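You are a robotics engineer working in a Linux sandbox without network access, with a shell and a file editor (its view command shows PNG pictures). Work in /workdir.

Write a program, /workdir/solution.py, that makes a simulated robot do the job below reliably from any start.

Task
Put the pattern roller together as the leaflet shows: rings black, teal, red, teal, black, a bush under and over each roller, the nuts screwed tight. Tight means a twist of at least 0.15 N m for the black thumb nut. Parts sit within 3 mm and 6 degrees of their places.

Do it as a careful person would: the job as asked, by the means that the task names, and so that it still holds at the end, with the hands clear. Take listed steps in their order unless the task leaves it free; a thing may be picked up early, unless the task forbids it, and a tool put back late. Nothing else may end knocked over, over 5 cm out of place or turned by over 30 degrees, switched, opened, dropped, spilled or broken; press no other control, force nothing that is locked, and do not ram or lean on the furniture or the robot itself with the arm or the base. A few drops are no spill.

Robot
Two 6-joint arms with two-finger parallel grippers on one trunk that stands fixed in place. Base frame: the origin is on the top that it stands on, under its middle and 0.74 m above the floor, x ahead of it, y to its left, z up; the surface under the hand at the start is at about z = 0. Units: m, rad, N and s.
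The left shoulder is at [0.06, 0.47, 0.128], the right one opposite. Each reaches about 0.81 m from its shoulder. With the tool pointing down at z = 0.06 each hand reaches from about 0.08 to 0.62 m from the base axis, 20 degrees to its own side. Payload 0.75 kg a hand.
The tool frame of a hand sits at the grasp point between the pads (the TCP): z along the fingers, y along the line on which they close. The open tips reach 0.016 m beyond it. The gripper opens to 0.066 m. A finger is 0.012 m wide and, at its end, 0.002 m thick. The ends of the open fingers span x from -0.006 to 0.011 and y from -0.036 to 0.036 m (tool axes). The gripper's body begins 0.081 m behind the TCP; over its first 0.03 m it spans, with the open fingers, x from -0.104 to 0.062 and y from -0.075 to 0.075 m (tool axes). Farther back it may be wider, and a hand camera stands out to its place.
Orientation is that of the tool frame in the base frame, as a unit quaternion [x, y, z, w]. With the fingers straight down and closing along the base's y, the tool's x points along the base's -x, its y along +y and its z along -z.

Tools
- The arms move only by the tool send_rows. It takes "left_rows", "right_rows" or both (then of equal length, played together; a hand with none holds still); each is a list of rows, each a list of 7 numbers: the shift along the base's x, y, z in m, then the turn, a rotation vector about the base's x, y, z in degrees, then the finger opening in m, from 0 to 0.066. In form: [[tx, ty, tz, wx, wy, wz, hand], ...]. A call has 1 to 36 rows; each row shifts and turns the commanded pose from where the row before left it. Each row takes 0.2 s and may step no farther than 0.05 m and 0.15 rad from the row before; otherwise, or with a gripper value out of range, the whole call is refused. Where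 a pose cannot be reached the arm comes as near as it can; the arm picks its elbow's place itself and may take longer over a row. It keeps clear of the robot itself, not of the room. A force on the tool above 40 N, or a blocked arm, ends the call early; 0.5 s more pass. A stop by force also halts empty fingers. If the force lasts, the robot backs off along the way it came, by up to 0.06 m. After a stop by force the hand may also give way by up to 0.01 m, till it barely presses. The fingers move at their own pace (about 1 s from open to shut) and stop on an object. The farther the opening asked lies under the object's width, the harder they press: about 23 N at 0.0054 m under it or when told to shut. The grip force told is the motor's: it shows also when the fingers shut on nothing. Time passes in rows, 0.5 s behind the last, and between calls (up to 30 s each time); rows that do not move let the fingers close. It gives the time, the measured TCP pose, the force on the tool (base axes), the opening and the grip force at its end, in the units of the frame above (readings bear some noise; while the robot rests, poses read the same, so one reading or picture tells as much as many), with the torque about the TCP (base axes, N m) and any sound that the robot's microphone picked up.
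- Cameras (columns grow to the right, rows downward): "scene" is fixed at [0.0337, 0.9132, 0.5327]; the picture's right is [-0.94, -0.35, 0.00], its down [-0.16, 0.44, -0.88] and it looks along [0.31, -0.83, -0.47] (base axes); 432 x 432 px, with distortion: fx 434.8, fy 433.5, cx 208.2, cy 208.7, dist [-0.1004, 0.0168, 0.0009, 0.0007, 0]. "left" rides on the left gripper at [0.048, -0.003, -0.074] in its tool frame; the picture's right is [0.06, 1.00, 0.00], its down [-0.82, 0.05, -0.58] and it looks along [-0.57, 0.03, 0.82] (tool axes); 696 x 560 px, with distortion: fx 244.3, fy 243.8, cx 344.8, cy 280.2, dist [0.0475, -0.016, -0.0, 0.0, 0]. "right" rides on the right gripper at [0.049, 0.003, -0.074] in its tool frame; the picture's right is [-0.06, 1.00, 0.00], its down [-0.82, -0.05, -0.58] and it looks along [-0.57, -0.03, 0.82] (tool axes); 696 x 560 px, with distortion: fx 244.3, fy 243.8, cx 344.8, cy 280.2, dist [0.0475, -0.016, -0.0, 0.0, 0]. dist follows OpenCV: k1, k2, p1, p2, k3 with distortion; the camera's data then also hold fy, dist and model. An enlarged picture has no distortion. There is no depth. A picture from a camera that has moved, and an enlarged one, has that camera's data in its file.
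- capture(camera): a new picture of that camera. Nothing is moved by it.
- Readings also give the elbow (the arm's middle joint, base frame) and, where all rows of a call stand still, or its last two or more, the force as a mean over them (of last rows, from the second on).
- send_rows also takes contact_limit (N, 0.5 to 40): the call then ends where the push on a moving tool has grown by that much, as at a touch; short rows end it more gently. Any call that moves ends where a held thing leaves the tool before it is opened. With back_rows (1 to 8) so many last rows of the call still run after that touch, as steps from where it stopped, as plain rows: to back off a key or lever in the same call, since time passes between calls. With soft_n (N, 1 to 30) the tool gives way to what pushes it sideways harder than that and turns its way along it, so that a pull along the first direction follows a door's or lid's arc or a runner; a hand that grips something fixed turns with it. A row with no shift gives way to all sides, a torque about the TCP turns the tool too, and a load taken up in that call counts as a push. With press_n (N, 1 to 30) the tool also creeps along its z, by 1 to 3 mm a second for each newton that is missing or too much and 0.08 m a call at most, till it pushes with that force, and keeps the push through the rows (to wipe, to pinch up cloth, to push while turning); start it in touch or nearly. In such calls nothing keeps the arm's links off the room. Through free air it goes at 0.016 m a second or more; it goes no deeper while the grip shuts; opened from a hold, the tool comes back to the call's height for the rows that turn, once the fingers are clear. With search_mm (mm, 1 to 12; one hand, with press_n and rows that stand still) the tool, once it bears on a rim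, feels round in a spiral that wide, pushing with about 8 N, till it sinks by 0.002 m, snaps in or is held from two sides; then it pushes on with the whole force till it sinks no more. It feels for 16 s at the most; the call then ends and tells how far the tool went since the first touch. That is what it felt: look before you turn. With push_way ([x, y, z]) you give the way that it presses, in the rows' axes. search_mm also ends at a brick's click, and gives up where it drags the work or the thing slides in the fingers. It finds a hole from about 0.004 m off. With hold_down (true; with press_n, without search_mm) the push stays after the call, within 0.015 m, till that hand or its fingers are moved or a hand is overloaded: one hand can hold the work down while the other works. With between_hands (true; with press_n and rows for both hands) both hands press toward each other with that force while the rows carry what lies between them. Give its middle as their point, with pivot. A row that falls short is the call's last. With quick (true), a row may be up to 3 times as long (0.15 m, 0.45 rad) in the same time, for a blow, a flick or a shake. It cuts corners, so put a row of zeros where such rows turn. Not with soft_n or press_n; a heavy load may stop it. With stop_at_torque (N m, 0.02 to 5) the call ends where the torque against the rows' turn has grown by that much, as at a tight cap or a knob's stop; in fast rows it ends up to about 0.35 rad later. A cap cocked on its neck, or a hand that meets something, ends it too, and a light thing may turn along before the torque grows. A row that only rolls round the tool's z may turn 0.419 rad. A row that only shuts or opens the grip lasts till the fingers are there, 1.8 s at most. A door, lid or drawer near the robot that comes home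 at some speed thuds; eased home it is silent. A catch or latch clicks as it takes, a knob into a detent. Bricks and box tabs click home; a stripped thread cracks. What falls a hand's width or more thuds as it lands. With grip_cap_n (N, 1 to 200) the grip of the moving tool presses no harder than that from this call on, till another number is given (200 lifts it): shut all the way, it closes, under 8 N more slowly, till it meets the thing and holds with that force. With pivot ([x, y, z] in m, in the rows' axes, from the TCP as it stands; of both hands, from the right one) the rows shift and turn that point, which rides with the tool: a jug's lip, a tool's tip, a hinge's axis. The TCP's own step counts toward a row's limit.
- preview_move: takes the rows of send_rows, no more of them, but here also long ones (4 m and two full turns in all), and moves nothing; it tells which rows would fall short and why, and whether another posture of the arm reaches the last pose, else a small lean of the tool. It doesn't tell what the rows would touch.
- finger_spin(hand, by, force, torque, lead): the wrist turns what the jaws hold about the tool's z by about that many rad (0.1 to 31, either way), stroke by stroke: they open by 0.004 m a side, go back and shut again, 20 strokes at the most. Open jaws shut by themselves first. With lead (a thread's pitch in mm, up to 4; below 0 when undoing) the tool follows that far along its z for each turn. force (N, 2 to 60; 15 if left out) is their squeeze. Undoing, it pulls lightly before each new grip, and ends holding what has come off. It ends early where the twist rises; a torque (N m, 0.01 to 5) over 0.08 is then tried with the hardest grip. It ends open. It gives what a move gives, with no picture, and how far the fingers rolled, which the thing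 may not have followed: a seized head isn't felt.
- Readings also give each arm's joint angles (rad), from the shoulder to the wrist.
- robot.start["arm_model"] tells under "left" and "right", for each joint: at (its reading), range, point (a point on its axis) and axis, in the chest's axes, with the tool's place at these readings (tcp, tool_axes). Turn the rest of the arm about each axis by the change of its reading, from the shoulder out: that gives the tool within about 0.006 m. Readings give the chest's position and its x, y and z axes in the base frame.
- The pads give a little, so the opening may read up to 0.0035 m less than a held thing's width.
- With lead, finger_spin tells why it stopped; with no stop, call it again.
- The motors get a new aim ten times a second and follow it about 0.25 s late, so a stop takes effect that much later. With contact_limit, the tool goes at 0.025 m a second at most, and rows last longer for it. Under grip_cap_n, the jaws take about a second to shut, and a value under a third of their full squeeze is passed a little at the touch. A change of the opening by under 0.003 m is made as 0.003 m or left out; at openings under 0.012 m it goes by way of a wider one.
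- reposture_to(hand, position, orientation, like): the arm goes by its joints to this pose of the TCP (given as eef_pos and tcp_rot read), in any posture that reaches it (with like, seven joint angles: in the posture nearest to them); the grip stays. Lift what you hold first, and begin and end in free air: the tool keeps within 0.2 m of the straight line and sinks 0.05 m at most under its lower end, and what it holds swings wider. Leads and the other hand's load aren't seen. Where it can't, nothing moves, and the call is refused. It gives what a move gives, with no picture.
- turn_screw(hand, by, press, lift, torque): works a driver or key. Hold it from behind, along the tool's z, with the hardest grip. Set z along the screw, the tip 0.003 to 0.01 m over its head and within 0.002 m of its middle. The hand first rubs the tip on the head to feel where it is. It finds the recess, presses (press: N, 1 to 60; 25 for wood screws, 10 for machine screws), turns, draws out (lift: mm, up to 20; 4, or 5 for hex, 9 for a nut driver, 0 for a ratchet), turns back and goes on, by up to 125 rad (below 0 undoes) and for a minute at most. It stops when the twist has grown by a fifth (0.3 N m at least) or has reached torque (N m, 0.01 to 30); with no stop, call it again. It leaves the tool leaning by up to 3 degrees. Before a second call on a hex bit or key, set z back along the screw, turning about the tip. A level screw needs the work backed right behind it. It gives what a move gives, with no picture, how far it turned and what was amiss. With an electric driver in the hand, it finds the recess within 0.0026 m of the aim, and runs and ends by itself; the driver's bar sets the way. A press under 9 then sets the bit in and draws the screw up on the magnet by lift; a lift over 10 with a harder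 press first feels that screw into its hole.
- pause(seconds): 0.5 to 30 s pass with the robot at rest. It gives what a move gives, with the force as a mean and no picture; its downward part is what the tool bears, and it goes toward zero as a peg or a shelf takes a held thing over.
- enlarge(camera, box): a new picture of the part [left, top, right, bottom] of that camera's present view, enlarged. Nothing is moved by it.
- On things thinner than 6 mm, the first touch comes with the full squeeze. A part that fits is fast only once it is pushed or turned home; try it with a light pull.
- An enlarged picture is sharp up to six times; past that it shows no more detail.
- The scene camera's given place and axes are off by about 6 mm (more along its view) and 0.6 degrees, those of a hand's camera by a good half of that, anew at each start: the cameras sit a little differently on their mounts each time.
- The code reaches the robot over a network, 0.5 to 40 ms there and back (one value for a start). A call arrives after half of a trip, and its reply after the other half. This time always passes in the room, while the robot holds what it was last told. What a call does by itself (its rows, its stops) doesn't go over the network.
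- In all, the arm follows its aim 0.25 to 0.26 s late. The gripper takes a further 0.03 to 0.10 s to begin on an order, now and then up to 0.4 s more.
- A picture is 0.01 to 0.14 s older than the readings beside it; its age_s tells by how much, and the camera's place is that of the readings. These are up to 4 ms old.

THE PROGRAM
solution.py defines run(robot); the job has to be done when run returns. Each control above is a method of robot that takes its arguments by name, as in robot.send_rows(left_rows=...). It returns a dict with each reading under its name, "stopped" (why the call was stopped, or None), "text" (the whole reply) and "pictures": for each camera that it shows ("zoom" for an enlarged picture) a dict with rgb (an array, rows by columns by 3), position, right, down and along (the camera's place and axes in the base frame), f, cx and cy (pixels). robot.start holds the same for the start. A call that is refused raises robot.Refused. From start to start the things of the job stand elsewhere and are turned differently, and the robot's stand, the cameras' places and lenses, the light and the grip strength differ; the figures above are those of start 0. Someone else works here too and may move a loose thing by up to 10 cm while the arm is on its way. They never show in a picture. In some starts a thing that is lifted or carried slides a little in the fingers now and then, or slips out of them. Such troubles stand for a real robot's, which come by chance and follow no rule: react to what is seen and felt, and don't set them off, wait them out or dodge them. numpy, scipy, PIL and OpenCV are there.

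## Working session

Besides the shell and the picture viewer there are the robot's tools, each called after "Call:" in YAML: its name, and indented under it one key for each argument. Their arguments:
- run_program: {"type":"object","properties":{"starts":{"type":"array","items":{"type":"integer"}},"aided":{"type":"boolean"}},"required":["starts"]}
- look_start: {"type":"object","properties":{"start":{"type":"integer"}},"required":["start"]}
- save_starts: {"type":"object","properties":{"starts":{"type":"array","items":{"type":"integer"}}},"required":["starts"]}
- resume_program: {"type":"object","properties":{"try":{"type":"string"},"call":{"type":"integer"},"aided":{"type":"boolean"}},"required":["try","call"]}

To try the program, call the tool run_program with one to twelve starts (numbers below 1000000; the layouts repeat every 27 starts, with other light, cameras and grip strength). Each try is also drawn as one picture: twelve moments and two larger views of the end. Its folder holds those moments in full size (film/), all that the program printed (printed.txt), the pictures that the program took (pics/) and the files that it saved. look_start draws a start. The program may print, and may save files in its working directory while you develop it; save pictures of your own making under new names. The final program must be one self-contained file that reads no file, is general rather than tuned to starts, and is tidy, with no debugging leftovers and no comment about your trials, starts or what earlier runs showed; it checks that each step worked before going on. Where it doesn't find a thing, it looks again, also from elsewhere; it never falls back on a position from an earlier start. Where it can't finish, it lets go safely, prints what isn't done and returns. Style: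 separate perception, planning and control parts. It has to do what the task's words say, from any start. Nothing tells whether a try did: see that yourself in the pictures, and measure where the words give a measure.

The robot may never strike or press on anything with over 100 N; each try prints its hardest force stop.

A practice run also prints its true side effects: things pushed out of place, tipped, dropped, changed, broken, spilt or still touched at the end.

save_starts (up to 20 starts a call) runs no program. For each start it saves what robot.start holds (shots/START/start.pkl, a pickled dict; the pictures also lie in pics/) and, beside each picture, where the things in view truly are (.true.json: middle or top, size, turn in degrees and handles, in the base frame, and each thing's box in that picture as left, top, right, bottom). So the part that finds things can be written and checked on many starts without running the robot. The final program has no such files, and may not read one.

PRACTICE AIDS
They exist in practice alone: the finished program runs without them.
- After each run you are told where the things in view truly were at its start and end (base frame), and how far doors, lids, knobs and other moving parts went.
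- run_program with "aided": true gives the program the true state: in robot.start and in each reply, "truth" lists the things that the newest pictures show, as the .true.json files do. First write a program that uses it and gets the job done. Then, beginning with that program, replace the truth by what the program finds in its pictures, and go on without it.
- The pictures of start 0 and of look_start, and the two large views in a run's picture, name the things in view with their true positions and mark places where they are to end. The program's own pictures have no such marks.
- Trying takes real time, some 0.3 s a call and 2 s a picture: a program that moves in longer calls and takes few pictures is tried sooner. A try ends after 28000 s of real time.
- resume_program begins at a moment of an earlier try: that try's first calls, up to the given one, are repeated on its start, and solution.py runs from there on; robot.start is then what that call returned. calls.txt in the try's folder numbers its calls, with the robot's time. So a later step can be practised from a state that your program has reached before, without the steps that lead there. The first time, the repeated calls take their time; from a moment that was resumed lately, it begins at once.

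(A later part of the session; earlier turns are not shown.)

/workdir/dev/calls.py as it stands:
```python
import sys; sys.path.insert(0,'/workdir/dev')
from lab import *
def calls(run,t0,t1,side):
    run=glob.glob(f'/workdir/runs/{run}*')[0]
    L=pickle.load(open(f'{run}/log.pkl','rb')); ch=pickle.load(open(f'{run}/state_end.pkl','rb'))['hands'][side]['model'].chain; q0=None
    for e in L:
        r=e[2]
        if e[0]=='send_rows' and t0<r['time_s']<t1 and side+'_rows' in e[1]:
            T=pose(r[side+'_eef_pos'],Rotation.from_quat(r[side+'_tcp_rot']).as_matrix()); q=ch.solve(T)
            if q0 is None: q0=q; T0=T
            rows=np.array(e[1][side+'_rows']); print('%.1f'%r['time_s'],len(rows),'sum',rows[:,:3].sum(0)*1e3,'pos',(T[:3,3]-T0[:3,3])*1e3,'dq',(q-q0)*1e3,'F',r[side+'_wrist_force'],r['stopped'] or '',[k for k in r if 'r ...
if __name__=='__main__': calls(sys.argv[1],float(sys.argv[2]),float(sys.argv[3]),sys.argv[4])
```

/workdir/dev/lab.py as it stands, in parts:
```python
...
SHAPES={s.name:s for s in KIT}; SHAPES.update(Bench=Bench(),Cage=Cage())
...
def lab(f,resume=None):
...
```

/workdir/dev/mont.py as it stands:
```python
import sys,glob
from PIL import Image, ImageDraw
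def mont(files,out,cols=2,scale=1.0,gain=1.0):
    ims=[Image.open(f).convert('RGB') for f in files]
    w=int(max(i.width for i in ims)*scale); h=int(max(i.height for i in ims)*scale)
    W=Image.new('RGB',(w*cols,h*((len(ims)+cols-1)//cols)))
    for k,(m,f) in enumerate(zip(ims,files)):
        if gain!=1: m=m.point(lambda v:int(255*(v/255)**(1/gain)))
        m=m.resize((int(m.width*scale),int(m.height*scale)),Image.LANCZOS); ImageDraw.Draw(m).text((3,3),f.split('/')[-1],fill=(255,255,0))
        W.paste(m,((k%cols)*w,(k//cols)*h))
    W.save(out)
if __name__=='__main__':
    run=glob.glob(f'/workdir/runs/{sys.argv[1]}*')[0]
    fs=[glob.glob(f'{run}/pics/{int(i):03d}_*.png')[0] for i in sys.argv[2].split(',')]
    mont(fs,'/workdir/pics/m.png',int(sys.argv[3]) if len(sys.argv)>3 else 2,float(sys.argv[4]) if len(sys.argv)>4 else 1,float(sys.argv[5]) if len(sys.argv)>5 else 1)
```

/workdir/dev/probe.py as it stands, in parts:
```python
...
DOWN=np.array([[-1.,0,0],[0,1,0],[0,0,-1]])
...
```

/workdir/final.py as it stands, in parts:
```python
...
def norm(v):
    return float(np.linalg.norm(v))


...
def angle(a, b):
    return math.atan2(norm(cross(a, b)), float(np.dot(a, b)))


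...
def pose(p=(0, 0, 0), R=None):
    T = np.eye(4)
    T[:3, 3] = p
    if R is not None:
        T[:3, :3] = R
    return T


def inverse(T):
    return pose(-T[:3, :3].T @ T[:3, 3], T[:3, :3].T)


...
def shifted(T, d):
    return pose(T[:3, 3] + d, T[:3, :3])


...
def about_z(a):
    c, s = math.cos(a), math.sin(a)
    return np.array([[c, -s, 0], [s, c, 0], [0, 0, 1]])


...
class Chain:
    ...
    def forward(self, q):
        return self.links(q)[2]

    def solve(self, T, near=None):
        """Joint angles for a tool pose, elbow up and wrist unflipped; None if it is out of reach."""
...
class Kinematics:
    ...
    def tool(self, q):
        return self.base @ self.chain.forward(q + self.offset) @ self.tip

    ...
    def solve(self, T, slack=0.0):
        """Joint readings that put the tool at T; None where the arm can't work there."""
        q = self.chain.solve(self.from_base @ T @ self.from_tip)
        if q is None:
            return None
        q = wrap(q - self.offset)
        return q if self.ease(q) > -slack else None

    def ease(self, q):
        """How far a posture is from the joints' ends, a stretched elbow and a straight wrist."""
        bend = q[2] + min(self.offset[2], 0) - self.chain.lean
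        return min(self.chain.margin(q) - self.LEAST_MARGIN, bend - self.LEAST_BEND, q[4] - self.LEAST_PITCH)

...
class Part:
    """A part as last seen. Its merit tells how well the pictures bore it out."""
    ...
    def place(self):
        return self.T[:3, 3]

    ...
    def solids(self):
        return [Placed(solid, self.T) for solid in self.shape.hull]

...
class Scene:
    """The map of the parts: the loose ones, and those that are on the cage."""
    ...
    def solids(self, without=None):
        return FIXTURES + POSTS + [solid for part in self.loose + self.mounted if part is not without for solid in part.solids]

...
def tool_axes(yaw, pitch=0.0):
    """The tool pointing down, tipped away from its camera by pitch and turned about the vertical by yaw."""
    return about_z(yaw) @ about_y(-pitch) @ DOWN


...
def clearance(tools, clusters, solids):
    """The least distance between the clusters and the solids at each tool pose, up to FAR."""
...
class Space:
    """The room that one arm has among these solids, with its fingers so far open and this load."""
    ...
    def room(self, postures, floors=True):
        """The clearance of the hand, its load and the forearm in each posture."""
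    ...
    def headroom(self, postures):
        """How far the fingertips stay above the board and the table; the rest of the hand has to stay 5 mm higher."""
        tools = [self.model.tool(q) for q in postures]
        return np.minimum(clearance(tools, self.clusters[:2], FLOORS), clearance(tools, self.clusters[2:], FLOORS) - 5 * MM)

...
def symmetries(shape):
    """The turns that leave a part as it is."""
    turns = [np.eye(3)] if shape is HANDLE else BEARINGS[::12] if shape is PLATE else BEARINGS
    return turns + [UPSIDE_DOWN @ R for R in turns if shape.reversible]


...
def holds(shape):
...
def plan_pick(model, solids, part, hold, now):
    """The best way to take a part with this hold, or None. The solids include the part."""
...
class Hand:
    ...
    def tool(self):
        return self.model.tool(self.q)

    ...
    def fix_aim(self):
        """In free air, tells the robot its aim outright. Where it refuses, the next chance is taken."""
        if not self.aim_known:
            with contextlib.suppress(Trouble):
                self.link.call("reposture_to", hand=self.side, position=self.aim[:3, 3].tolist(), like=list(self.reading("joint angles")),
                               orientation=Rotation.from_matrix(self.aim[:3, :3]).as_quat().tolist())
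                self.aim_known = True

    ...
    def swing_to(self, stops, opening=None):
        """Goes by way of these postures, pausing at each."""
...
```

View /workdir/pics/m.png

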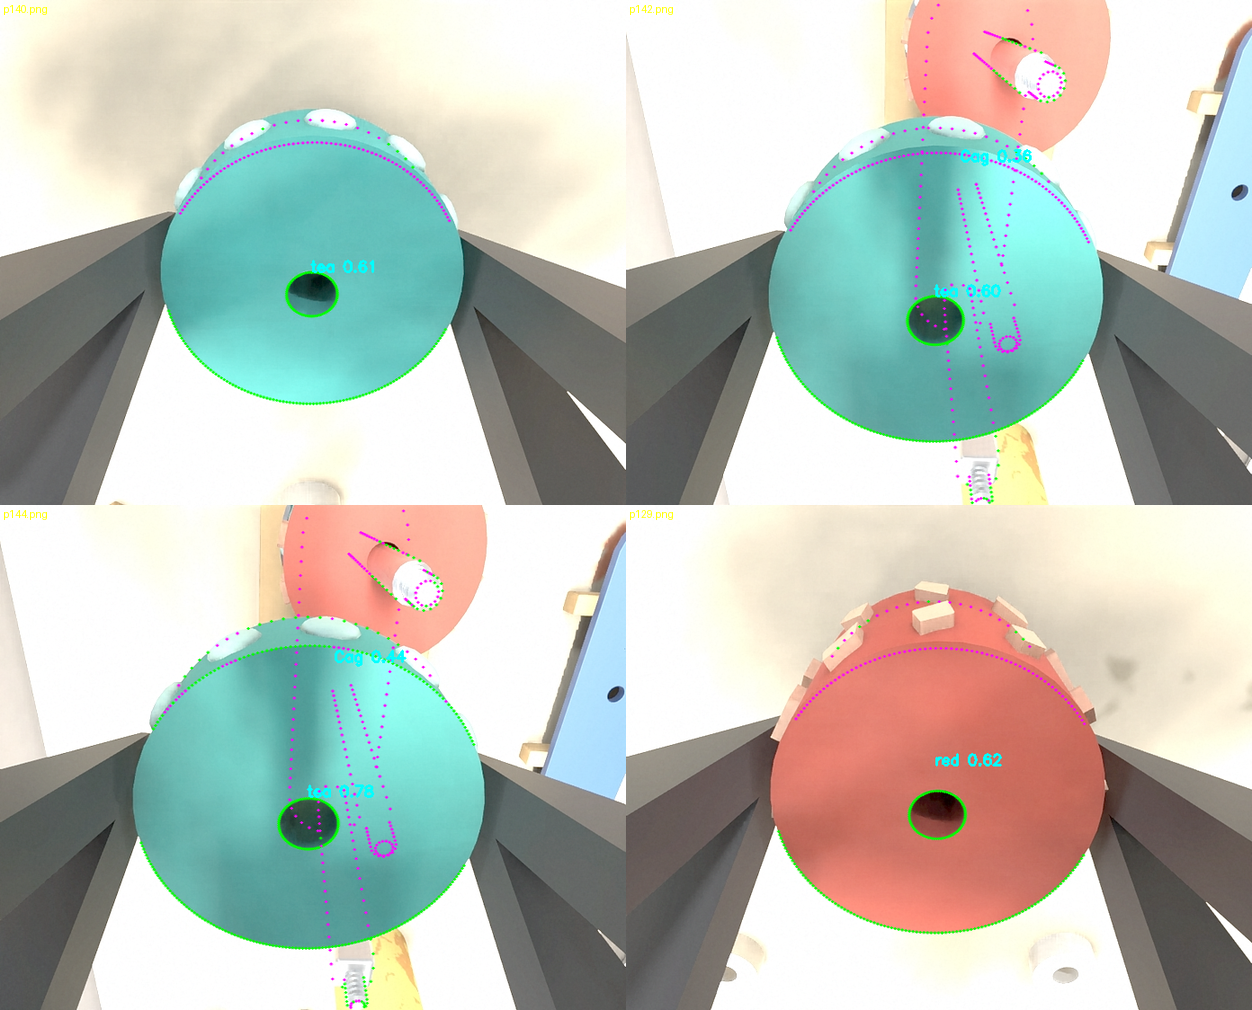

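```bash
cd /workdir && sed -n 86,140p runs/029_start142/out.txt | cut -c1-140; cat dev/refit.py dev/stat.py
```

```text
 326 p55 before 0.72 354 [ 0.1 -0.3  0.2] [0.3 0.1 0. ]
 329 p55 at part [0.9 0.1 0.4]
 331 p55 grip 51.50 31.80
 332 p56 held 0.57 282 [-1.6  0.3  2.4] [ 0.2 -1.9 -0.1]
 337 p58 held 0.60 288 [-0.4 -0.1  0.4] [ 0.3 -0.5  0.1]
 337 p58 cage 0.68 159 [0.1 0.3 0.7] [ 0.1 -0.1 -0.2]
 342 p58 settled 0.61 [ 0.2  0.1 -0.1]
 343 p58 down [-0.   0.4  6.8] [7.5, -12.1, 5.9]
 348 p58 down [ 0.9 -0.2  6.7] [8.2, -13.2, 6.9]
 352 p58 down [1.4 0.1 6.8] [8.7, -11.9, 5.2]
 357 p58 down [0.9 1.4 7. ] [8.2, -11.1, 5.8]
 361 p58 down [-1.2 -0.3  0.8] [4.7, -5.3, 3.1]
 363 p58 down [-1.5  0.3 11.3] [2.4, -4.3, 13.4]
 368 p58 down [-0.4  0.  11.2] [4.2, -8.9, 8.2]
 372 p58 down [-1.9  0.4 11.3] [3.8, -8.6, 10.0]
 377 p58 down [-0.9  0.2 11.2] [4.9, -7.5, 10.2]
 382 p58 down [-0.9  0.  11.2] [2.4, -4.9, 14.6]
 386 p58 down [-0.7  0.3 11.2] [2.0, -2.7, 15.4]
 391 p58 down [-0.9  0.3 11.5] [2.3, -4.6, 14.4]
red ring, end rod: the red ring didn't go on
 395 p60 held 0.60 286 [-0. -0. -0.] [-0.  -0.3  0. ]
 395 p60 cage 0.69 157 [0.3 0.  0.4] [ 0.1 -0.1 -0.4]
 398 p60 settled 0.48 [0.2 0.1 0.1]
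 399 p60 down [0.1 0.7 7.1] [6.2, -11.6, 5.7]
 404 p60 down [1.7 1.1 7. ] [6.8, -11.1, 6.4]
 408 p60 down [1.9 1.  7. ] [9.1, -13.0, 5.3]
 413 p60 down [2.6 2.5 7.3] [8.6, -10.6, 5.1]
 417 p60 down [0.5 0.9 7.1] [4.5, -7.5, 11.5]
 422 p60 down [-1.8  0.2  4. ] [1.6, -2.4, 2.9]
 423 p60 down [-2.2  0.5 11.8] [3.8, -4.3, 12.1]
 428 p60 down [-1.   0.1 11.7] [5.8, -9.8, 7.4]
 433 p60 down [-1.6  0.5 11.6] [5.1, -7.4, 9.8]
 438 p60 down [-1.3  0.2 11.6] [0.1, -0.2, 3.0]
 442 p60 down [-0.6 -0.1 11.6] [1.6, -2.2, 12.1]
 447 p60 down [-2.   0.4 11.6] [2.6, -4.0, 14.5]
 452 p60 down [-2.1  0.3 11.6] [2.1, -5.5, 14.2]
red ring, end rod: the red ring didn't go on
 457 p62 held 0.60 288 [ 0.1  0.1 -0.2] [-0.4 -0.1 -0.1]
 463 p62 left [-0.3 -0.9  2.5]
 465 p64 examine red ring [(0.76, 0), (0.76, 0), (0.11, 89), (0.05, 89), (0.05, 85)] [139.  262.6  32.2]
 465 p64 plan left 0.10 [ 0.  0. -1.] 0.066 0.030
 466 p65 before 0.73 356 [-0.1  0.2  0.1] [ 0.1 -0.  -0. ]
 469 p65 at part [ 0.2 -0.1 -1.5]
 470 p65 grip 51.70 31.50
 472 p66 held 0.61 286 [-1.6  0.5  2.5] [-0.3 -2.  -0.1]
 476 p68 held 0.60 287 [-0.4 -0.2  0.4] [ 0.7 -0.4  0.1]
 476 p68 cage 0.69 160 [-0.  -0.1  0.5] [ 0.1 -0.  -0.3]
 484 p68 settled 0.55 [-0.3 -0.1 -0.1]
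 486 p68 down [-0.5  1.2  7. ] [6.7, -10.1, 6.0]
 490 p68 down [ 0.3 -0.5  6.9] [5.3, -10.9, 5.2]
 495 p68 down [1.1 0.8 7.2] [9.1, -11.8, 6.4]
 499 p68 down [-0.6 -0.8  0.9] [9.2, -12.3, 3.4]
 501 p68 down [-1.3  0.3 11.6] [6.0, -8.8, 8.6]
 506 p68 down [-0.6 -0.1 11.7] [4.7, -10.0, 9.2]
 510 p68 down [-0.3 -0.3 11.6] [6.8, -9.4, 8.6]
"refit.py RUN name : refits a shape in all close views"
import sys; sys.path.insert(0,'/workdir/dev')
from mv import *
name=sys.argv[2]; sh=SHAPES[name]; fs=[]
for run in sorted(glob.glob(f'/workdir/runs/{sys.argv[1]}*')):
    V,F=pickle.load(open(run+'/views.pkl','rb')); out=open(run+'/out.txt').read().split('\n'); done=set()
    cur=None
    for l in out:
        w=l.split()
        if '==' in w: cur=name in l
        if cur and len(w)>3 and w[2] in('examine','before','held','seated') and (w[2]!='examine' or w[2] not in done):
            done.add(w[2]) if w[2]=='examine' and 0 else None
            n=int(w[1][1:]); v=getview(run,n,V); c=[x for k,x in F.get(n,{}).items() if k[0]==name]
            if not c: continue
            sc,cnt,T,T0=max(c,key=lambda x:x[0]); d=V[n]
            if w[2]=='held':
                v.T=d['mount']; T0=v.T@T0; T=v.T@T
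                f=fit_shape([v],sh,T0,spread((2*MM,.7*MM,2*MM),(.06,.12,.06)),reaches_within(v,T0[:3,3],4*MM),pivot=PAD)
            else:
                T0=v.T@T0; T=v.T@T
                if w[2]!='seated' and tilt_of(sh,T0)<.1: T0=resting(sh,T0[:3,3],np.eye(3))
                f=fit_part([v],sh,T0,2.5*MM,[],tip=.05)
            if (w[2],n//12) in done: continue
            done.add((w[2],n//12))
            print(run[-3:],n,w[2],'%.2f>%.2f'%(sc,f.score),T[:3,3]*1e3,'>',f.T[:3,3]*1e3,'t%.0f'%(tilt_of(sh,f.T)/DEG))
import sys,glob,re,numpy as np,collections
np.set_printoptions(precision=1,suppress=True,linewidth=170)
D=collections.defaultdict(list)
for r in sys.argv[1:]:
  for d in sorted(glob.glob(f'/workdir/runs/{r}*')):
    name=None; prev=None
    for l in open(d+'/out.txt'):
        m=re.search(r'== (.*?) (end rod|middle rod|square post)',l)
        if m: name=m.group(1); continue
        V=[np.array(x.replace(',',' ').split(),float) for x in re.findall(r'\[([-\d\., ]+)\]',l)]
        w=l.split()
        if len(w)<4: continue
        if w[2]=='examine' and V:
            f=re.search(r'\(([\d\.]+), (\d+)\)',l)
            if f and int(f.group(2))<8 and float(f.group(1))>.6 and V[-1][2]>13: D['examine z',name].append([V[-1][2],float(f.group(1))*100])
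        if w[2] in('before','held','seated') and float(w[3])>.45: D[w[2]+('0' if w[2]=='held' and prev=='grip' else ''),name].append(np.r_[V[0],float(w[3])*100])
        if w[2]=='at' and w[3]=='part': D['at part','all'].append(V[0])
        if w[2]=='grip': D['grip',name].append([float(w[3])])
        if w[2]=='settled': D['settled','all'].append([float(w[3])])
        if w[2]=='cage': D['cage','all'].append(np.r_[V[0],float(w[3])*100,float(w[4])])
        prev=w[2]
for k in sorted(D): A=np.array(D[k]); print(*k,len(A),'mean',A.mean(0),'sd',A.std(0),'min',A.min(0),'max',A.max(0))
```

```bash
cd /workdir && grep -n -B9 -A12 "force on the tool" runs/029_start150/out.txt | cut -c1-330; grep -n -B12 -A22 "isn't on its stud" runs/029_start150/out.txt | cut -c1-170
```

```text
148- 494 p74 grip 47.60 26.00
149- 496 p75 held 0.84 407 [-0.1 -0.5 -0.7] [ 1.2  0.5 -1. ]
150- 501 p77 held 0.86 409 [-0.  0. -0.] [-0.  -0.1  0. ]
151- 501 p77 cage 0.68 68 [ 0.6 -0.4  0.5] [-0.1  0.2 -0.1]
152- 503 p77 settled 0.35 [ 0.  -0.   0.2]
153- 504 p77 down [ 1.4 -1.1 -0.1] [0.8, -1.3, 6.5]
154- 506 p77 down [ 1.3 -2.8 15.4] [3.0, -2.8, 15.7]
155- 511 p77 down [ 0.3 -3.7 15.3] [2.4, -3.4, 14.7]
156- 516 p77 down [-1.  -2.8 -0.5] [3.1, -5.4, 5.2]
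157:foam roller, middle rod: the left arm was held up: stopped in row 9 (left hand): the force on the tool passed its limit at 46 N (the readings are from after the stop); the commanded pose is now the measured one
158- 525 p79 held 0.92 264 [ 2.7 -0.6 -4.9] [ 0.9 10.2 -0.9]
159- 525 p79 cage 0.60 55 [ 0.3 -0.5  0.8] [-0.1  0.1  0. ]
160- 533 p79 settled 0.72 [0.1 0.1 0.3]
161- 535 p79 down [0.  0.3 0. ] [1.1, -1.6, 5.1]
162- 537 p79 down [-0.1  0.9 -0.1] [2.4, -2.0, 3.9]
163- 539 p79 seat 1.32 [-0.6  1.1  1.3] [0.8, -2.1, 5.2] 0.000
164- 544 p79 left [-2.2 -0.1 -0.7]
165- 544 p80 seated 0.84 160 [0.5 0.2 2. ] [-0.2 -0.2  0. ]
166- 544 p80 == white bush end rod
167- 544 p80 step 8 call 307 cpu 47
168- 548 p82 examine white bush [(0.91, 46), (0.91, 46), (0.27, 87), (0.26, 4), (0.19, 87)] [-51.5 409.5  12.3]
169- 548 p82 plan left 0.11 [ 0.  0. -1.] 0.035 0.022
233- 715 p112 plan right 0.030 [ 0.  0. -1.] 0.037 0.022
234- 719 p113 before 0.69 76 [0.7 0.3 1.1] [ 0.1 -0.2  3.3]
235- 722 p113 at part [-0.7 -0.9 -0. ]
236- 723 p113 grip 22.60 26.30
237- 724 p114 held 0.72 40 [-0.1  0.1  1.7] [ 0.5 -0.4 -0.1]
238- 728 p116 held 0.67 58 [ 0.2  0.1 -0.2] [-0.1  0.3 -0.2]
239- 728 p116 cage 0.69 67 [-0.7 -1.3  0.7] [-0.1 -0.1  0. ]
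240- 736 p116 settled 0.38 [-0.2 -0.1  0.2]
241- 738 p116 on stud [-0.6 -0.5  9.1] -2.63
242- 742 p116 started [-2.4 -3.1 11.6] 0.097
243- 751 p116 at nut 0.27 1.57 [-0.4  0.  -0.1]
244- 752 p116 turned 0 0.11 [] -2.80 0.000 [ 0.2  0.3 10.5]
245:thumb nut, square post: the thumb nut isn't on its stud
246- 761 p118 examine thumb nut [(0.79, 4), (0.79, 3), (0.42, 127), (0.42, 76), (0.42, 78)] [ -17.  -291.9   26.9]
247- 766 p120 examine thumb nut [(0.82, 6), (0.81, 5), (0.55, 74), (0.5, 131), (0.39, 70)] [ -16.5 -292.9   25.9]
248- 766 p120 plan right 0.030 [ 0.  0. -1.] 0.037 0.022
249- 770 p121 before 0.79 75 [ 0.6 -0.3  0.7] [ 0.1 -0.3  0.5]
250- 774 p121 at part [ 0.   1.3 -0.9]
251- 776 p121 grip 22.40 26.50
252- 777 p122 held 0.86 39 [-0.2 -0.1  2.3] [1.  1.3 0.2]
253- 782 p124 held 0.67 61 [ 0.4  0.2 -1. ] [-0.1  0.2 -0.3]
254- 782 p124 cage 0.66 70 [-0.1 -1.   1. ] [ 0.  -0.1  0.1]
255- 785 p124 settled 0.26 [-0.   0.2 -0.1]
256- 786 p124 on stud [1.4 0.8 7.5] -2.63
257- 791 p124 started [-0.5 -0.1 10.3] 0.17
258- 799 p124 at nut 1.17 1.49 [1.1 0.6 1.5]
259- 804 p124 turned 0 0.11 [6 2] 2.80 22.40 [-2.7  0.6 11.5]
260- 814 p124 at nut 0.75 -0.091 [-1.3 -0.9 -0.1]
261- 819 p124 turned 1 0.074 [ 5 -1] 2.80 22.60 [-0.9 -1.6  8.6]
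262- 827 p124 at nut 0.63 -0.47 [-0.4 -0.4 -0.5]
263- 832 p124 turned 2 0.086 [9 2] 2.80 22.40 [-3.4 -0.3  7.6]
264- 840 p124 at nut 0.53 -0.24 [ 1.1  0.1 -0.2]
265- 852 p124 turned 3 0.10 [6 4 2 5 9 7 4 0 3 2 2 2 3 5 8] 2.80 22.80 [-1.8 -1.2  7.2]
266- 866 p124 at nut 0.51 -1.06 [-0.2 -0.1 -1.1]
267- 878 p124 turned 4 0.077 [ 3  8  5  6  4  5  6  5  2  7  6  5  5  4 12] 2.80 22.80 [-1.9 -0.1  6.4]
```

```bash
cd /workdir && for s in 144 148 155; do grep -B4 -A8 "left the tool" runs/029_start$s/out.txt | cut -c1-230; echo; done; sed -n '/step 14/,$p' runs/029_start138/out.txt | cut -c1-150 | head -50
```

```text
1145 p146 at nut 0.25 -0.66 [-0.1  0.3 -0.7]
1156 p146 turned 4 0.091 [ 3  5  3  4  3  2  1  7  2  0  2  2  0 -1] 2.80 22.90 [-1.2 -0.1  5.6]
1165 p146 at nut 0.83 -0.94 [-0.3 -0.2 -0.9]
1178 p146 turned 5 0.080 [ 1  5  5  4  4  7  5 29 16  4 31 26 14 -8] 1.37 0.000 [10.3  9.9  8.3]
thumb nut, middle rod: the left wrist was held up: stopped in row 1 (left hand): the held thing left the tool; the commanded pose is now the measured one
1190 p148 nut again 0.66 78 [-0.2 -0.9  4. ]
1196 p148 at nut 1.17 0.44 [-1.1  0.2  0.4]
1198 p148 turned 0 0.12 [37 31] -2.29 22.60 [0.5 2.7 7.9]
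1201 p149 seated 0.67 77 [-0.4 -0.7  3.6] [0.3 0.7 0.2]
1206 p149 end cpu 60

 653 p112 at nut 1.05 -0.62 [-1.2  1.3 -0.6]
 665 p112 turned 5 0.12 [ 0 -2  5  1  3  2  1 -1  2  1  2  1  1 10  3] 2.80 22.60 [-1.8 -1.1  6.6]
 673 p112 at nut 0.12 -0.54 [ 0.7 -0.4 -0.5]
 689 p112 turned 6 0.058 [22 20 18 17 17 12 15 11 23 28 19 10  8 10 23 24 18 22  5  2] -0.15 0.000 [  5.8 -10.7  12.7]
thumb nut, square post: the right wrist was held up: stopped in row 1 (right hand): the held thing left the tool; the commanded pose is now the measured one
 697 p114 nut again 0.65 63 [ 0.6 -0.3  4.3]
 702 p114 at nut 1.12 -0.42 [ 0.7  0.1 -0.4]
 710 p114 turned 0 0.060 [25 32 25 21 22 19 14 18 25 36] -1.50 22.60 [-2.6 -0.6  8. ]
 712 p115 seated 0.34 73 [-1.3 -0.2 -1.5] [-0.1  0.  -1.7]
 718 p117 seated 0.72 79 [-0.9 -0.7  2. ] [ 0.1 -1.8  0.1]
 718 p117 == thumb nut end rod
 718 p117 step 13 call 503 cpu 53
 723 p119 examine thumb nut [(0.79, 4), (0.79, 1), (0.45, 77), (0.45, 76), (0.44, 74)] [ 162.  -399.4   28.2]

 835 p114 at nut 0.19 -0.20 [-0.8 -1.  -0.2]
 848 p114 turned 5 0.13 [ 5  0  3  6  1 -4  3  3 -2 -1  0  5 -2 22 12] 2.80 22.40 [ 0.3 -2.2  6.8]
 857 p114 at nut 0.53 -0.28 [ 0.2  0.  -0.3]
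 863 p114 turned 6 0.089 [24 28 27  1 19] -1.61 0.000 [ 6.3 -7.6 10. ]
thumb nut, square post: the right wrist was held up: stopped in row 1 (right hand): the held thing left the tool; the commanded pose is now the measured one
 870 p116 nut again 0.56 77 [0.8 0.4 4.9]
 876 p116 at nut 0.28 -0.57 [-0.1 -1.1 -0.6]
 879 p116 turned 0 0.079 [18 34 26] -2.20 23.00 [ 0.4 -2.   6.8]
 881 p117 seated 0.29 74 [ 0.4 -1.2  0.5] [ 0.4  0.  -0.8]
 887 p119 seated 0.65 80 [-0.6 -1.5  2.5] [ 1.1 -0.3  1.1]
 887 p119 == thumb nut end rod
 887 p119 step 13 call 556 cpu 53
 892 p121 examine thumb nut [(0.8, 5), (0.78, 3), (0.46, 128), (0.45, 78), (0.44, 127)] [-58.  -71.6  28.7]

 981 p140 step 14 call 636 cpu 54
 993 p143 examine thumb nut [(0.4, 136), (0.39, 139), (0.38, 91), (0.36, 134), (0.34, 135)] [-205.8 -185.3    9.2]
 998 p145 examine thumb nut [(0.45, 132), (0.44, 136), (0.41, 136), (0.38, 137), (0.36, 129)] [-206.2 -186.2   10.8]
thumb nut, middle rod: the thumb nut isn't where it was
1013 p149 examine thumb nut [(0.43, 99), (0.39, 145), (0.38, 137), (0.37, 143), (0.37, 91)] [-205.6 -186.    11.2]
1018 p151 examine thumb nut [(0.49, 94), (0.43, 136), (0.41, 151), (0.38, 134), (0.38, 147)] [-206.1 -186.9   11. ]
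1022 p153 examine thumb nut [(0.44, 93), (0.36, 130), (0.36, 154), (0.34, 134), (0.3, 147)] [-205.9 -186.5   11.1]
thumb nut, middle rod: the thumb nut isn't where it was
1033 p156 examine thumb nut [(0.42, 141), (0.41, 93), (0.4, 130), (0.39, 137), (0.37, 91)] [-205.6 -185.9    9.8]
1038 p158 examine thumb nut [(0.46, 146), (0.44, 135), (0.38, 90), (0.38, 138), (0.36, 130)] [-205.5 -187.    10.2]
thumb nut, middle rod: the thumb nut isn't where it was
1053 p162 examine thumb nut [(0.41, 97), (0.39, 144), (0.39, 91), (0.38, 138), (0.37, 94)] [-205.  -186.8   11.4]
1058 p164 examine thumb nut [(0.48, 94), (0.43, 136), (0.42, 140), (0.41, 149), (0.39, 101)] [-206.1 -187.4   11.3]
1062 p166 examine thumb nut [(0.43, 93), (0.38, 139), (0.36, 151), (0.34, 95), (0.34, 137)] [-206.2 -187.1   11.5]
thumb nut, middle rod: the thumb nut isn't where it was
1074 p169 examine thumb nut [(0.42, 97), (0.41, 139), (0.39, 138), (0.38, 130), (0.37, 91)] [-204.4 -187.    12.2]
1079 p171 examine thumb nut [(0.48, 89), (0.43, 136), (0.41, 139), (0.39, 133), (0.35, 137)] [-205.9 -186.7   11.8]
thumb nut, middle rod: the thumb nut isn't where it was
1094 p175 examine thumb nut [(0.42, 98), (0.4, 138), (0.39, 146), (0.37, 91), (0.37, 134)] [-205.3 -186.7   11.4]
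1099 p177 examine thumb nut [(0.47, 94), (0.44, 136), (0.41, 152), (0.38, 135), (0.37, 149)] [-205.9 -187.3   11.3]
1103 p179 examine thumb nut [(0.43, 92), (0.39, 159), (0.36, 135), (0.35, 148), (0.35, 133)] [-206.1 -186.9   11.8]
thumb nut, middle rod: the thumb nut isn't where it was
1114 p182 examine thumb nut [(0.42, 140), (0.41, 136), (0.41, 130), (0.37, 91), (0.34, 133)] [-205.7 -185.8    9.8]
1119 p184 examine thumb nut [(0.45, 136), (0.44, 145), (0.41, 135), (0.39, 135), (0.35, 89)] [-205.2 -185.3   11.1]
thumb nut, middle rod: the thumb nut isn't where it was
1134 p188 examine thumb nut [(0.45, 97), (0.41, 142), (0.4, 137), (0.39, 94), (0.37, 91)] [-204.4 -187.2   11.6]
1139 p190 examine thumb nut [(0.47, 93), (0.44, 136), (0.41, 147), (0.39, 102), (0.34, 89)] [-205.9 -187.2   11.5]
1143 p192 examine thumb nut [(0.43, 91), (0.37, 148), (0.35, 97), (0.34, 136), (0.33, 88)] [-206.2 -186.9   11.5]
thumb nut, middle rod: the thumb nut isn't where it was
1154 p195 examine thumb nut [(0.42, 97), (0.41, 143), (0.38, 138), (0.38, 91), (0.37, 130)] [-204.9 -186.9   12.3]
1160 p197 examine thumb nut [(0.47, 92), (0.43, 136), (0.42, 150), (0.38, 133), (0.35, 91)] [-205.9 -187.    11.7]
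thumb nut, middle rod: the thumb nut isn't where it was
1175 p201 examine thumb nut [(0.41, 146), (0.39, 138), (0.39, 91), (0.38, 97), (0.35, 145)] [-205.5 -185.7    9.4]
1180 p203 examine thumb nut [(0.44, 89), (0.43, 154), (0.43, 135), (0.36, 148), (0.36, 90)] [-205.9 -187.1   11.8]
thumb nut, middle rod: the thumb nut isn't where it was
1185 p206 examine thumb nut [(0.48, 146), (0.45, 75), (0.44, 84), (0.43, 79), (0.42, 134)] [-199.8 -185.8    8.5]
1188 p208 examine thumb nut [(0.45, 74), (0.43, 81), (0.41, 133), (0.4, 146), (0.39, 76)] [-201.1 -185.3   13.3]
1194 p210 examine thumb nut [(0.51, 79), (0.37, 78), (0.35, 134), (0.33, 83), (0.3, 75)] [-200.7 -186.6   10.7]
1194 p210 restage right (0, 0.0) True [-120.  -40.   24.] 0.34 [-0.6  0.  -0.8]
1203 p211 before 0.51 81 [-0.1  0.5 -0. ] [-0.1 -0.   4.7]
1207 p211 at part [-1.3 -0.   0. ]
1208 p211 grip 22.40 33.30
1210 p212 held 0.84 43 [-0.8 -0.1  2.6] [ 0.2 12.5 -0.3]
1216 p214 held 0.80 57 [-0.4 -0.1  0.8] [0.3 0.3 0.2]
1222 p214 left [-0.2  2.  -0.6]
1235 p216 examine thumb nut [(0.79, 2), (0.76, 1), (0.53, 78), (0.53, 156), (0.49, 156)] [-123.2  -37.8   28.1]
1239 p218 examine thumb nut [(0.8, 6), (0.78, 5), (0.5, 74), (0.5, 135), (0.48, 153)] [-122.6  -38.2   25.2]
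1239 p218 plan left 0.030 [ 0.  0. -1.] 0.037 0.022
1242 p219 before 0.78 75 [-0.7 -0.8  1. ] [ 0.1  0.1 -1.5]
1247 p219 at part [0.5 0.6 0.5]
```

```bash
cd /workdir && python dev/calls.py 029_start150 502 526 left | cut -c1-200; grep -h -A1 "on stud" runs/02[789]*/out.txt | grep -v "^--" | awk '{$1="";$2="";printf "%s%s", $0, (NR%2?" ":"\n")}' ; python dev/mv.py 029_start138 143,145,151,153,206,210 3 0.6
```

```text
502.7 5 sum [ 36.7  -2.3 -14.7] pos [0. 0. 0.] dq [0. 0. 0. 0. 0. 0.] F [-0.1, -0.9, 4.4]  
504.2 5 sum [ -0.3   0.2 -16. ] pos [  1.4  -1.1 -15.3] dq [  1.4   8.1  40.7 -15.6 -43.8  24.1] F [0.8, -1.3, 6.5]  
505.9 6 sum [ -0.3   0.2 -16. ] pos [  1.   -3.  -15.9] dq [  3.7  -3.8  74.  -51.2 -90.8  56.4] F [3.0, -2.8, 15.7]  
509.4 15 sum [-2.7  0.7 20.7] pos [  0.2  -1.5 -15.7] dq [  0.9  -0.8  60.6 -29.8 -67.1  49. ] F [7.9, -9.2, 7.0]  
510.7 4 sum [  1.4  -1.5 -20.7] pos [ -0.1  -3.9 -16. ] dq [   0.4   -6.5   80.1  -53.1 -100.1   61.6] F [2.4, -3.4, 14.7]  
514.2 15 sum [-4.  -0.1 20.6] pos [ -0.5  -3.  -22.4] dq [ -1.8  14.6  55.4 -27.5 -57.4  45. ] F [9.8, -9.4, 2.0]  
515.6 4 sum [  1.4  -1.5 -20.6] pos [ -1.3  -2.7 -31.7] dq [ -3.8  12.4  91.1 -36.5 -93.9  64.3] F [3.1, -5.4, 5.2]  
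517.7 11 sum [  1.2   2.6 -91.8] pos [  2.1  -5.8 -40.6] dq [   9.   -14.7  206.7 -169.2 -257.3  197.5] F [-2.7, 6.5, -2.9] stopped in row 9 (left hand): the force on the tool passed its limit at 46 N
524.6 30 sum [-40.4   6.4  47.9] pos [-35.1  -4.8   5.1] dq [-78.2 -60.1  60.7  44.8 -29.9 -83.6] F [8.7, -10.7, 3.3]  
  on stud [1.1 0.1 7.2] [10.4, 17.8, 8.2] -2.64   started [0.2 0.4 6.2] 0.17
  on stud [-0.6 0.2 8. ] [8.5, -9.8, 7.7] -2.66   started [-1.8 -0.5 7.2] 0.15
  on stud [-0. -1.6 5.6] [11.7, -18.1, 8.1] -2.71   started [ 0.2 -1.4 5.5] 0.17
  on stud [ 0.8 -0. 8.9] -2.64   started [ 0.4 0. 10.9] 0.16
  on stud [-1. -0.3 7.5] -2.52   started [-1.4 -0.9 9.5] 0.14
  on stud [ 1.6 -0.5 10. ] -2.58   started [ 1.1 -1.6 13. ] 0.13
  on stud [ 0.9 -0. 7. ] -2.53   started [3.1 0.2 9. ] 0.16
  on stud [ 0.5 -0.2 7.4] -2.58   started [-0.1 -0.3 9.7] 0.090
  on stud [1.1 0.1 7.3] -2.61   started [-1.2 -1. 10.3] 0.15
  on stud [0.3 0.2 7.8] -2.57   started [1.2 0.4 6.8] 0.18
  on stud [ 0.6 -0. 6.9] -2.62   started [-0.3 0.1 9.3] 0.14
  on stud [1.3 0.8 8.3] -2.66   started [-0.5 1.4 10.5] 0.14
  on stud [-1.1 -0.4 10.2] -2.50   started [-1.2 -0.1 11.7] 0.12
  on stud [-2.1 -2.4 7.3] -2.56   started [-1.2 -2.8 9.9] 0.14
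  on stud [0.8 0.5 8.4] -2.60   started [-0.5 1.4 9.4] 0.14
  on stud [ 0.8 -0.5 8. ] -2.53   started [0.8 0. 9.6] 0.18
  on stud [ 0.4 -0.7 7.3] -2.59   started [-1.1 -0.2 9.8] 0.14
  on stud [-0.6 -0.5 9.1] -2.63   started [-2.4 -3.1 11.6] 0.097
  on stud [1.4 0.8 7.5] -2.63   started [-0.5 -0.1 10.3] 0.17
  on stud [-0.2 -0. 8.3] -2.53   started [-1. 1.4 13.9] 0.14
  on stud [0.3 0.3 7.6] -2.58   started [-0.3 1. 10.3] 0.17
  on stud [1.9 0.2 9.4] -2.43   started [ 1.6 4.1 12.3] 0.21
  on stud [-0.1 -0.6 7.1] -2.49   started [-0.4 0. 7.3] 0.13
  on stud [-2.8 -2.8 6.2] -2.54   started [-1.5 -2.2 8.5] 0.14
  on stud [ 2.4 -0.4 9.6] -2.41   started [ 0.7 1.9 13.8] 0.15
  on stud [ 0.4 -1. 7.3] -2.74   started [ 1.1 -0.6 7.8] 0.12
  on stud [-1. -1. 7.5] -2.52   started [-3.7 -0.5 7.4] 0.13
```

View /workdir/pics/m.png

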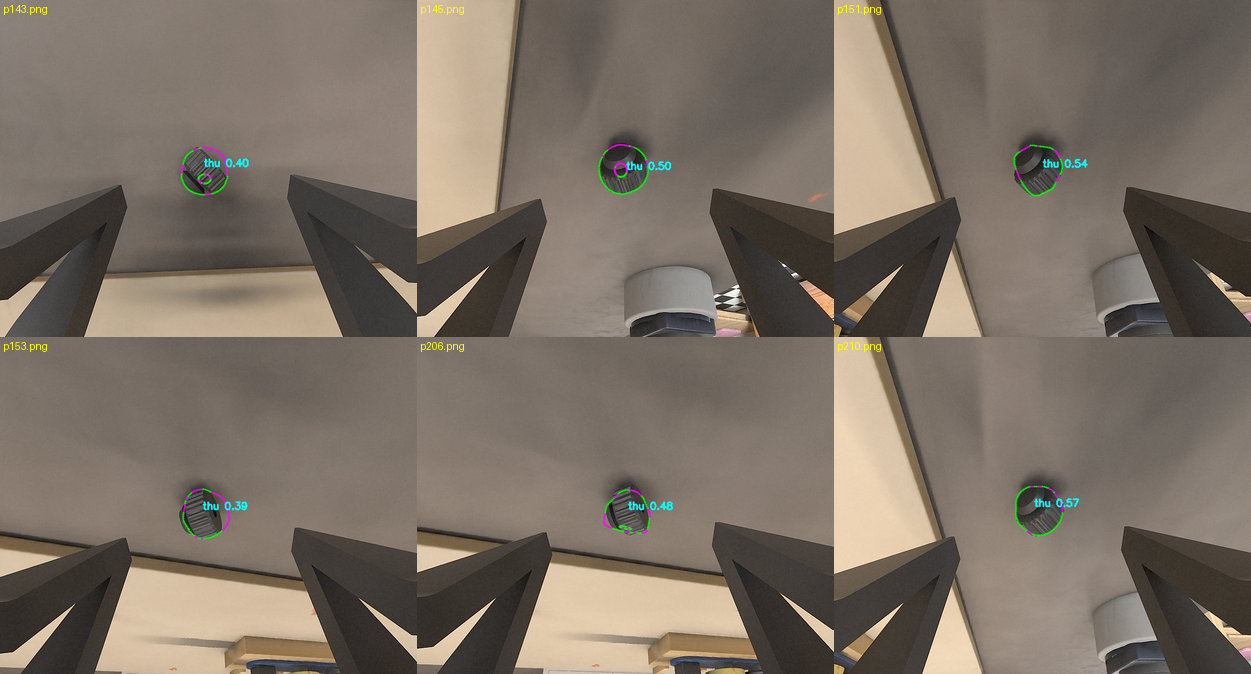

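```bash
cd /workdir && cat dev/offline.py dev/truth.py; python dev/mv.py 029_start143 84,85,86 3 0.6; head -9 runs/029_start143/out.txt
```

```text
import sys; sys.path.insert(0,'/workdir/dev')
from lab import *
from truth import layout
NM={'white bush':BUSH,'red leaf ring':RED_RING,'black thumb nut':NUT,'foam feed roller':FOAM,'black stripe ring':BLACK_RING,'teal dot ring':TEAL_RING,'roller handle':HANDLE,'blue side plate':PLATE}
def models():
    s=pickle.load(open('/workdir/shots/0/start.pkl','rb')); out={}
    for side in('left','right'):
        C=Chain(s['arm_model'][side],np.array(s['chest position'])); T=pose(s[side+'_eef_pos'],Rotation.from_quat(s[side+'_tcp_rot']).as_matrix())
        m=Kinematics(C,inverse(T)@View(s['pictures'][side]).told); m.restart(pose([-.33,-.04,0])); out[side]=m
    return out
def scene_of(k,rng=np.random.default_rng(0)):
    S=Scene(); off=np.array([.344,.026,0]) if k==8 else np.array([.33,.04,0])
    for t in layout(k):
        if t['name'] not in NM: continue
        sh=NM[t['name']]; c=np.array(t['centre'])-off; tl=t['tilt']
        if sh is HANDLE:
            R=about_z((t['yaw']+90)*DEG)@(about_y(77*DEG) if tl>60 else turn(tl*DEG*EX)); T=pose(c+R@[0,.061,0],R)
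        elif tl<3 or tl>177: T=pose(c)
        else:
            b=np.abs(c[:2]-BOARD.centre[:2])-BOARD.half[:2]; o=np.sign(c[:2]-BOARD.centre[:2])*(b==b.max())
            T=pose(c,leaning(math.atan2(o[1],o[0]) if tl<70 else rng.uniform(0,6.28),tl))
        S.loose.append(Part(sh,T))
    return S
STEPS=[(BUSH,END_ROD,41),(BUSH,MIDDLE_ROD,41),(BLACK_RING,END_ROD,50),(TEAL_RING,END_ROD,63),(RED_RING,END_ROD,80),(TEAL_RING,END_ROD,116),(BLACK_RING,END_ROD,133),(FOAM,MIDDLE_ROD,50),(BUSH,END_ROD,146),(BUSH,MIDDLE_ROD,146),(HANDLE,POST,41),(PLATE,0,156)]
if __name__=='__main__':
  M=models(); park={s:M[s].solve(pose([-.08,.42*(1 if s=='left' else -1.1),.27],tool_axes(0))) for s in M}
  for k in map(int,sys.argv[1:]):
    S=scene_of(k); out=''; t0=time.time()
    for sh,stud,b in STEPS:
        seat=stud_seat(sh,stud,b*MM); best=None
        for part in S.trusted(sh):
            for s,m in M.items():
                o='left' if s=='right' else 'right'; oth=arm_solids(M[o],park[o])
                p=plan_transfer(m,S,oth,part,seat,park[s])
                if p and (best is None or p.cost<best[0].cost): best=(p,part,s,plan_put(m,S.solids(part)+oth,p.hold,seat))
        if best is None: out+=' '+sh.name.upper()+'!!'; part=S.trusted(sh)[0] if S.trusted(sh) else None
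        else:
            p,part,s,put=best; a=inverse(p.hold.held)[:3,2]; out+=' %s%s%.0f/%.1f/%.0f'%(sh.name[0],s[0].upper(),math.copysign(angle(a,-EZ),-p.hold.held[0,2])/DEG,p.cost,put.release*1e3)
        if part: S.loose.remove(part); part.T=seat.poses[0][0]; S.mounted.append(part)
    print(k,out,'%.0fs'%(time.time()-t0),flush=True)
import json,glob,numpy as np
def truth(s):
    out=[]
    for f in sorted(glob.glob(f'/workdir/shots/{s}/pics/*.true.json')):
        d=json.load(open(f)); L=d if isinstance(d,list) else d.get('things',d)
        for t in L:
            if not any(o['name']==t['name'] and np.linalg.norm(np.subtract(o['centre'],t['centre']))<.004 for o in out): out.append(t)
    return out
def layout(k):
    out=[]
    for s in range(k,120,27):
        for t in truth(s):
            if not any(o['name']==t['name'] and np.linalg.norm(np.subtract(o['centre'],t['centre']))<.008 for o in out): out.append(t)
    return out
   foam roller (144,-235,65 t0 m0.79)
   red ring (-98,20,31 t0 m0.75)
   teal ring (-144,193,23 t0 m0.74)
   side plate (126,-0,28 t5 m0.85)
   handle (-168,-176,58 t21 m0.67)
   black ring (62,133,19 t0 m0.73) (-129,341,21 t1 m0.71)
   white bush (71,248,18 t1 m0.74) (29,384,20 t2 m0.73) (79,-40,18 t1 m0.71) (126,370,20 t2 m0.70)
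   thumb nut (22,-361,25 t2 m0.97) (177,-353,26 t3 m0.88) (-44,-429,26 t5 m0.84)
  85 p19 == white bush end rod
```

```bash
cd /workdir && cat > /tmp/b.py <<'EOF'
import sys; sys.path.insert(0,'/workdir/dev')
from offline import *
import lab
def load(run,k):
    st=pickle.load(open(glob.glob(f'/workdir/runs/{run}')[0]+f'/state{k}.pkl','rb')); S=Scene()
    S.loose=[Part(SHAPES[n],T,m) for n,T,m in st['loose']]; S.mounted=[Part(SHAPES[n],T,m) for n,T,m in st['mounted']]
    return S,{s:st['hands'][s]['model'] for s in('left','right')}
for k in (0,2,9):
    S,M=load('029_start143',k); part=[p for p in S.loose if p.shape is BUSH and norm(p.place[:2]-(.079,-.04))<.01][0]
    for s,m in M.items():
        res=[]
        for hold in holds(BUSH):
            for Sy in symmetries(BUSH):
                T=part.T@pose(R=Sy)@inverse(hold.held)
                if T[2,2]>-.3: continue
                q=m.solve(T,-.02)
                if q is None: continue
                sp=Space(m,S.solids(),.030); res.append((sp.room([q],floors=False)[0]*1e3,sp.headroom([q])[0]*1e3,math.degrees(math.atan2(T[1,0],T[0,0])),math.degrees(angle(T[:3,2],-EZ)),math.degrees(math.atan2(T[1,2],T[0,2]))))
        res.sort(reverse=True); print(k,s,len(res),np.array(res[:4]))
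EOF
python /tmp/b.py
```

```text
0 left 125 [[   1.6    0.9  165.1   10.6  -17. ]
 [   1.     0.9   59.9   10.2 -116.4]
 [   0.1    0.9 -120.1   10.2 -116.4]
 [   0.1    0.9   59.8   20.2 -118.2]]
0 right 176 [[   4.     0.9 -150.     0.7  -48.7]
 [   4.     0.9  165.     0.7  -48.7]
 [   4.     0.9 -180.     0.7  -48.7]
 [   4.     0.9 -165.     0.7  -48.7]]
2 left 125 [[   1.6    0.9  165.1   10.6  -17. ]
 [   1.     0.9   59.9   10.2 -116.4]
 [   0.1    0.9 -120.1   10.2 -116.4]
 [   0.1    0.9   59.8   20.2 -118.2]]
2 right 176 [[   4.     0.9 -150.     0.7  -48.7]
 [   4.     0.9  165.     0.7  -48.7]
 [   4.     0.9 -180.     0.7  -48.7]
 [   4.     0.9 -165.     0.7  -48.7]]
9 left 125 [[  -0.4    0.9   59.6   30.2 -118.9]
 [  -1.9    0.9 -120.4   30.2 -118.9]
 [  -2.     0.9   59.5   40.2 -119.2]
 [  -2.7    0.9 -120.5   40.2 -119.2]]
9 right 176 [[   4.     0.9 -165.     0.7  -48.7]
 [   4.     0.9 -180.     0.7  -48.7]
 [   0.2    1.1  150.     9.4  151.3]
 [   0.2    1.   -30.1   19.4  150.6]]
```

View /workdir/pics/m.png

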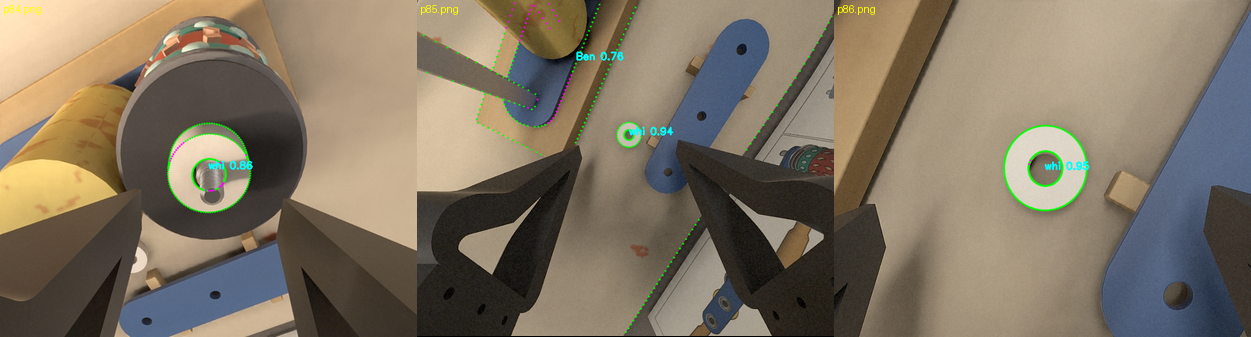

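```bash
cd /workdir && cat >> /tmp/b.py <<'EOF'
print('-----')
for k in (0,9):
  S,M=load('029_start143',k); part=[p for p in S.loose if p.shape is BUSH and norm(p.place[:2]-(.079,-.04))<.01][0]; m=M['right']
  for hold in holds(BUSH):
    for Sy in symmetries(BUSH):
        T=part.T@pose(R=Sy)@inverse(hold.held)
        if T[2,2]>-.3: continue
        q=m.solve(T,-.02)
        if q is None: continue
        sp=Space(m,S.solids(),.030)
        if sp.room([q],floors=False)[0]>1.5e-3:
            way=[m.solve(shifted(T,-b*T[:3,2])) for b in np.arange(1,21)*7.5e-3]; way=[q for q in way if q is not None]
            who=min(sp.solids,key=lambda s:clearance([m.tool(way[4])],sp.clusters,[s])[0])
            print(k,'yaw %.0f tilt %.0f'%(math.degrees(math.atan2(T[1,0],T[0,0])),math.degrees(angle(T[:3,2],-EZ))),'ease %.2f'%m.ease(q),sp.room(way,floors=False)*1e3,who.centre*1e3)
  print(plan_pick(m,S.solids(),part,holds(BUSH)[6],q if q is not None else np.zeros(6)))
EOF
python /tmp/b.py | sed -n '/-----/,$p'
```

```text
-----
0 yaw -180 tilt 1 ease 0.18 [4.  7.1 7.1 7.  7.1 7.1] [  0.  -53.2  98.5]
0 yaw -165 tilt 1 ease 0.18 [4.  7.  7.  6.9 6.9 7. ] [  0.  -53.2  98.5]
0 yaw -150 tilt 1 ease 0.17 [ 4.   8.5  9.8  9.8  9.8 10.1] [ 0.   0.  98.5]
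0 yaw 165 tilt 1 ease 0.19 [ 4.   8.5 12.8 12.8 12.8 12.8 12.8] [  0.  -53.2  98.5]
0 yaw 165 tilt 11 ease 0.28 [ 0.5 -0.6 -1.6 -2.5 -3.3 -2.9 -3.5 -3.1 -3.6 -3.2 -2.5  3.1 10.  17.3 22. ] [ 0.   0.  98.5]
Pick(cost=np.float64(0.42509207591126813), hold=Hold(held=array([[-1.,  0.,  0.,  0.],
       [ 0.,  1.,  0.,  0.],
       [ 0.,  0., -1.,  0.],
       [ 0.,  0.,  0.,  1.]]), width=0.022, cost=np.float64(0.04363323129985824)), symmetry=array([[ 1. ,  0.3,  0. ,  0. ],
       [-0.3,  1. ,  0. ,  0. ],
       [ 0. ,  0. ,  1. ,  0. ],
       [ 0. ,  0. ,  0. ,  1. ]]), opening=0.035, back=np.float64(0.0225))
9 yaw -180 tilt 1 ease 0.18 [3.9 3.8 3.8 3.8 3.8 3.7] [ 0.  0. 98.]
9 yaw -165 tilt 1 ease 0.18 [4.  6.7 6.7 6.6 6.9 7. ] [  0.  -53.2  98.5]
None
```

```bash
cd /workdir && cp solution.py dev/main_stub.py && cat > solution.py <<'EOF'
import sys; sys.path.insert(0,'/workdir/dev')
from lab import *
import re
def main(job):
    rng=np.random.default_rng(0); out=[]; h=job.hands[0]; r=job.link.robot
    h.swing_to([h.chain.solve(pose((.3,.3,.2),DOWN))],WIDE_OPEN); h.fix_aim()
    while len(out)<420:
        foot=len(out)%3<2
        c=h.chain.shoulder*(1,1,0) if foot else np.zeros(3); az=rng.uniform(-90,20) if foot else rng.uniform(0,70)
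        d=about_z(az*DEG)[:,0]; z=rng.uniform(.016,.07); R=tool_axes(rng.uniform(-3.14,3.14),rng.uniform(-35,35)*DEG); w=rng.choice([.035,.066])
        A=pose(c+d*.27+z*EZ,R); B=pose(c+d*.07+z*EZ,R); q=h.model.solve(A)
        if q is None: continue
        qs=[h.wish+(q-h.wish)*k/8 for k in range(1,9)]; P=[h.aim]+[h.chain.forward(x) for x in qs]+[B]
        rows=[[*map(float,gap(a,b)[:3]),*map(float,gap(a,b)[3:]/DEG),float(w)] for a,b in zip(P,P[1:])]
        try: t=r.preview_move(left_rows=rows)['text']
        except Exception as e: t='REFUSED '+str(e)
        out.append((A,B,w,foot,t))
        if len(out)<5: print(t[:600]); print()
    pickle.dump(out,open('body.pkl','wb'))
run=lab(main)
EOF
```

```text
(no output)
```

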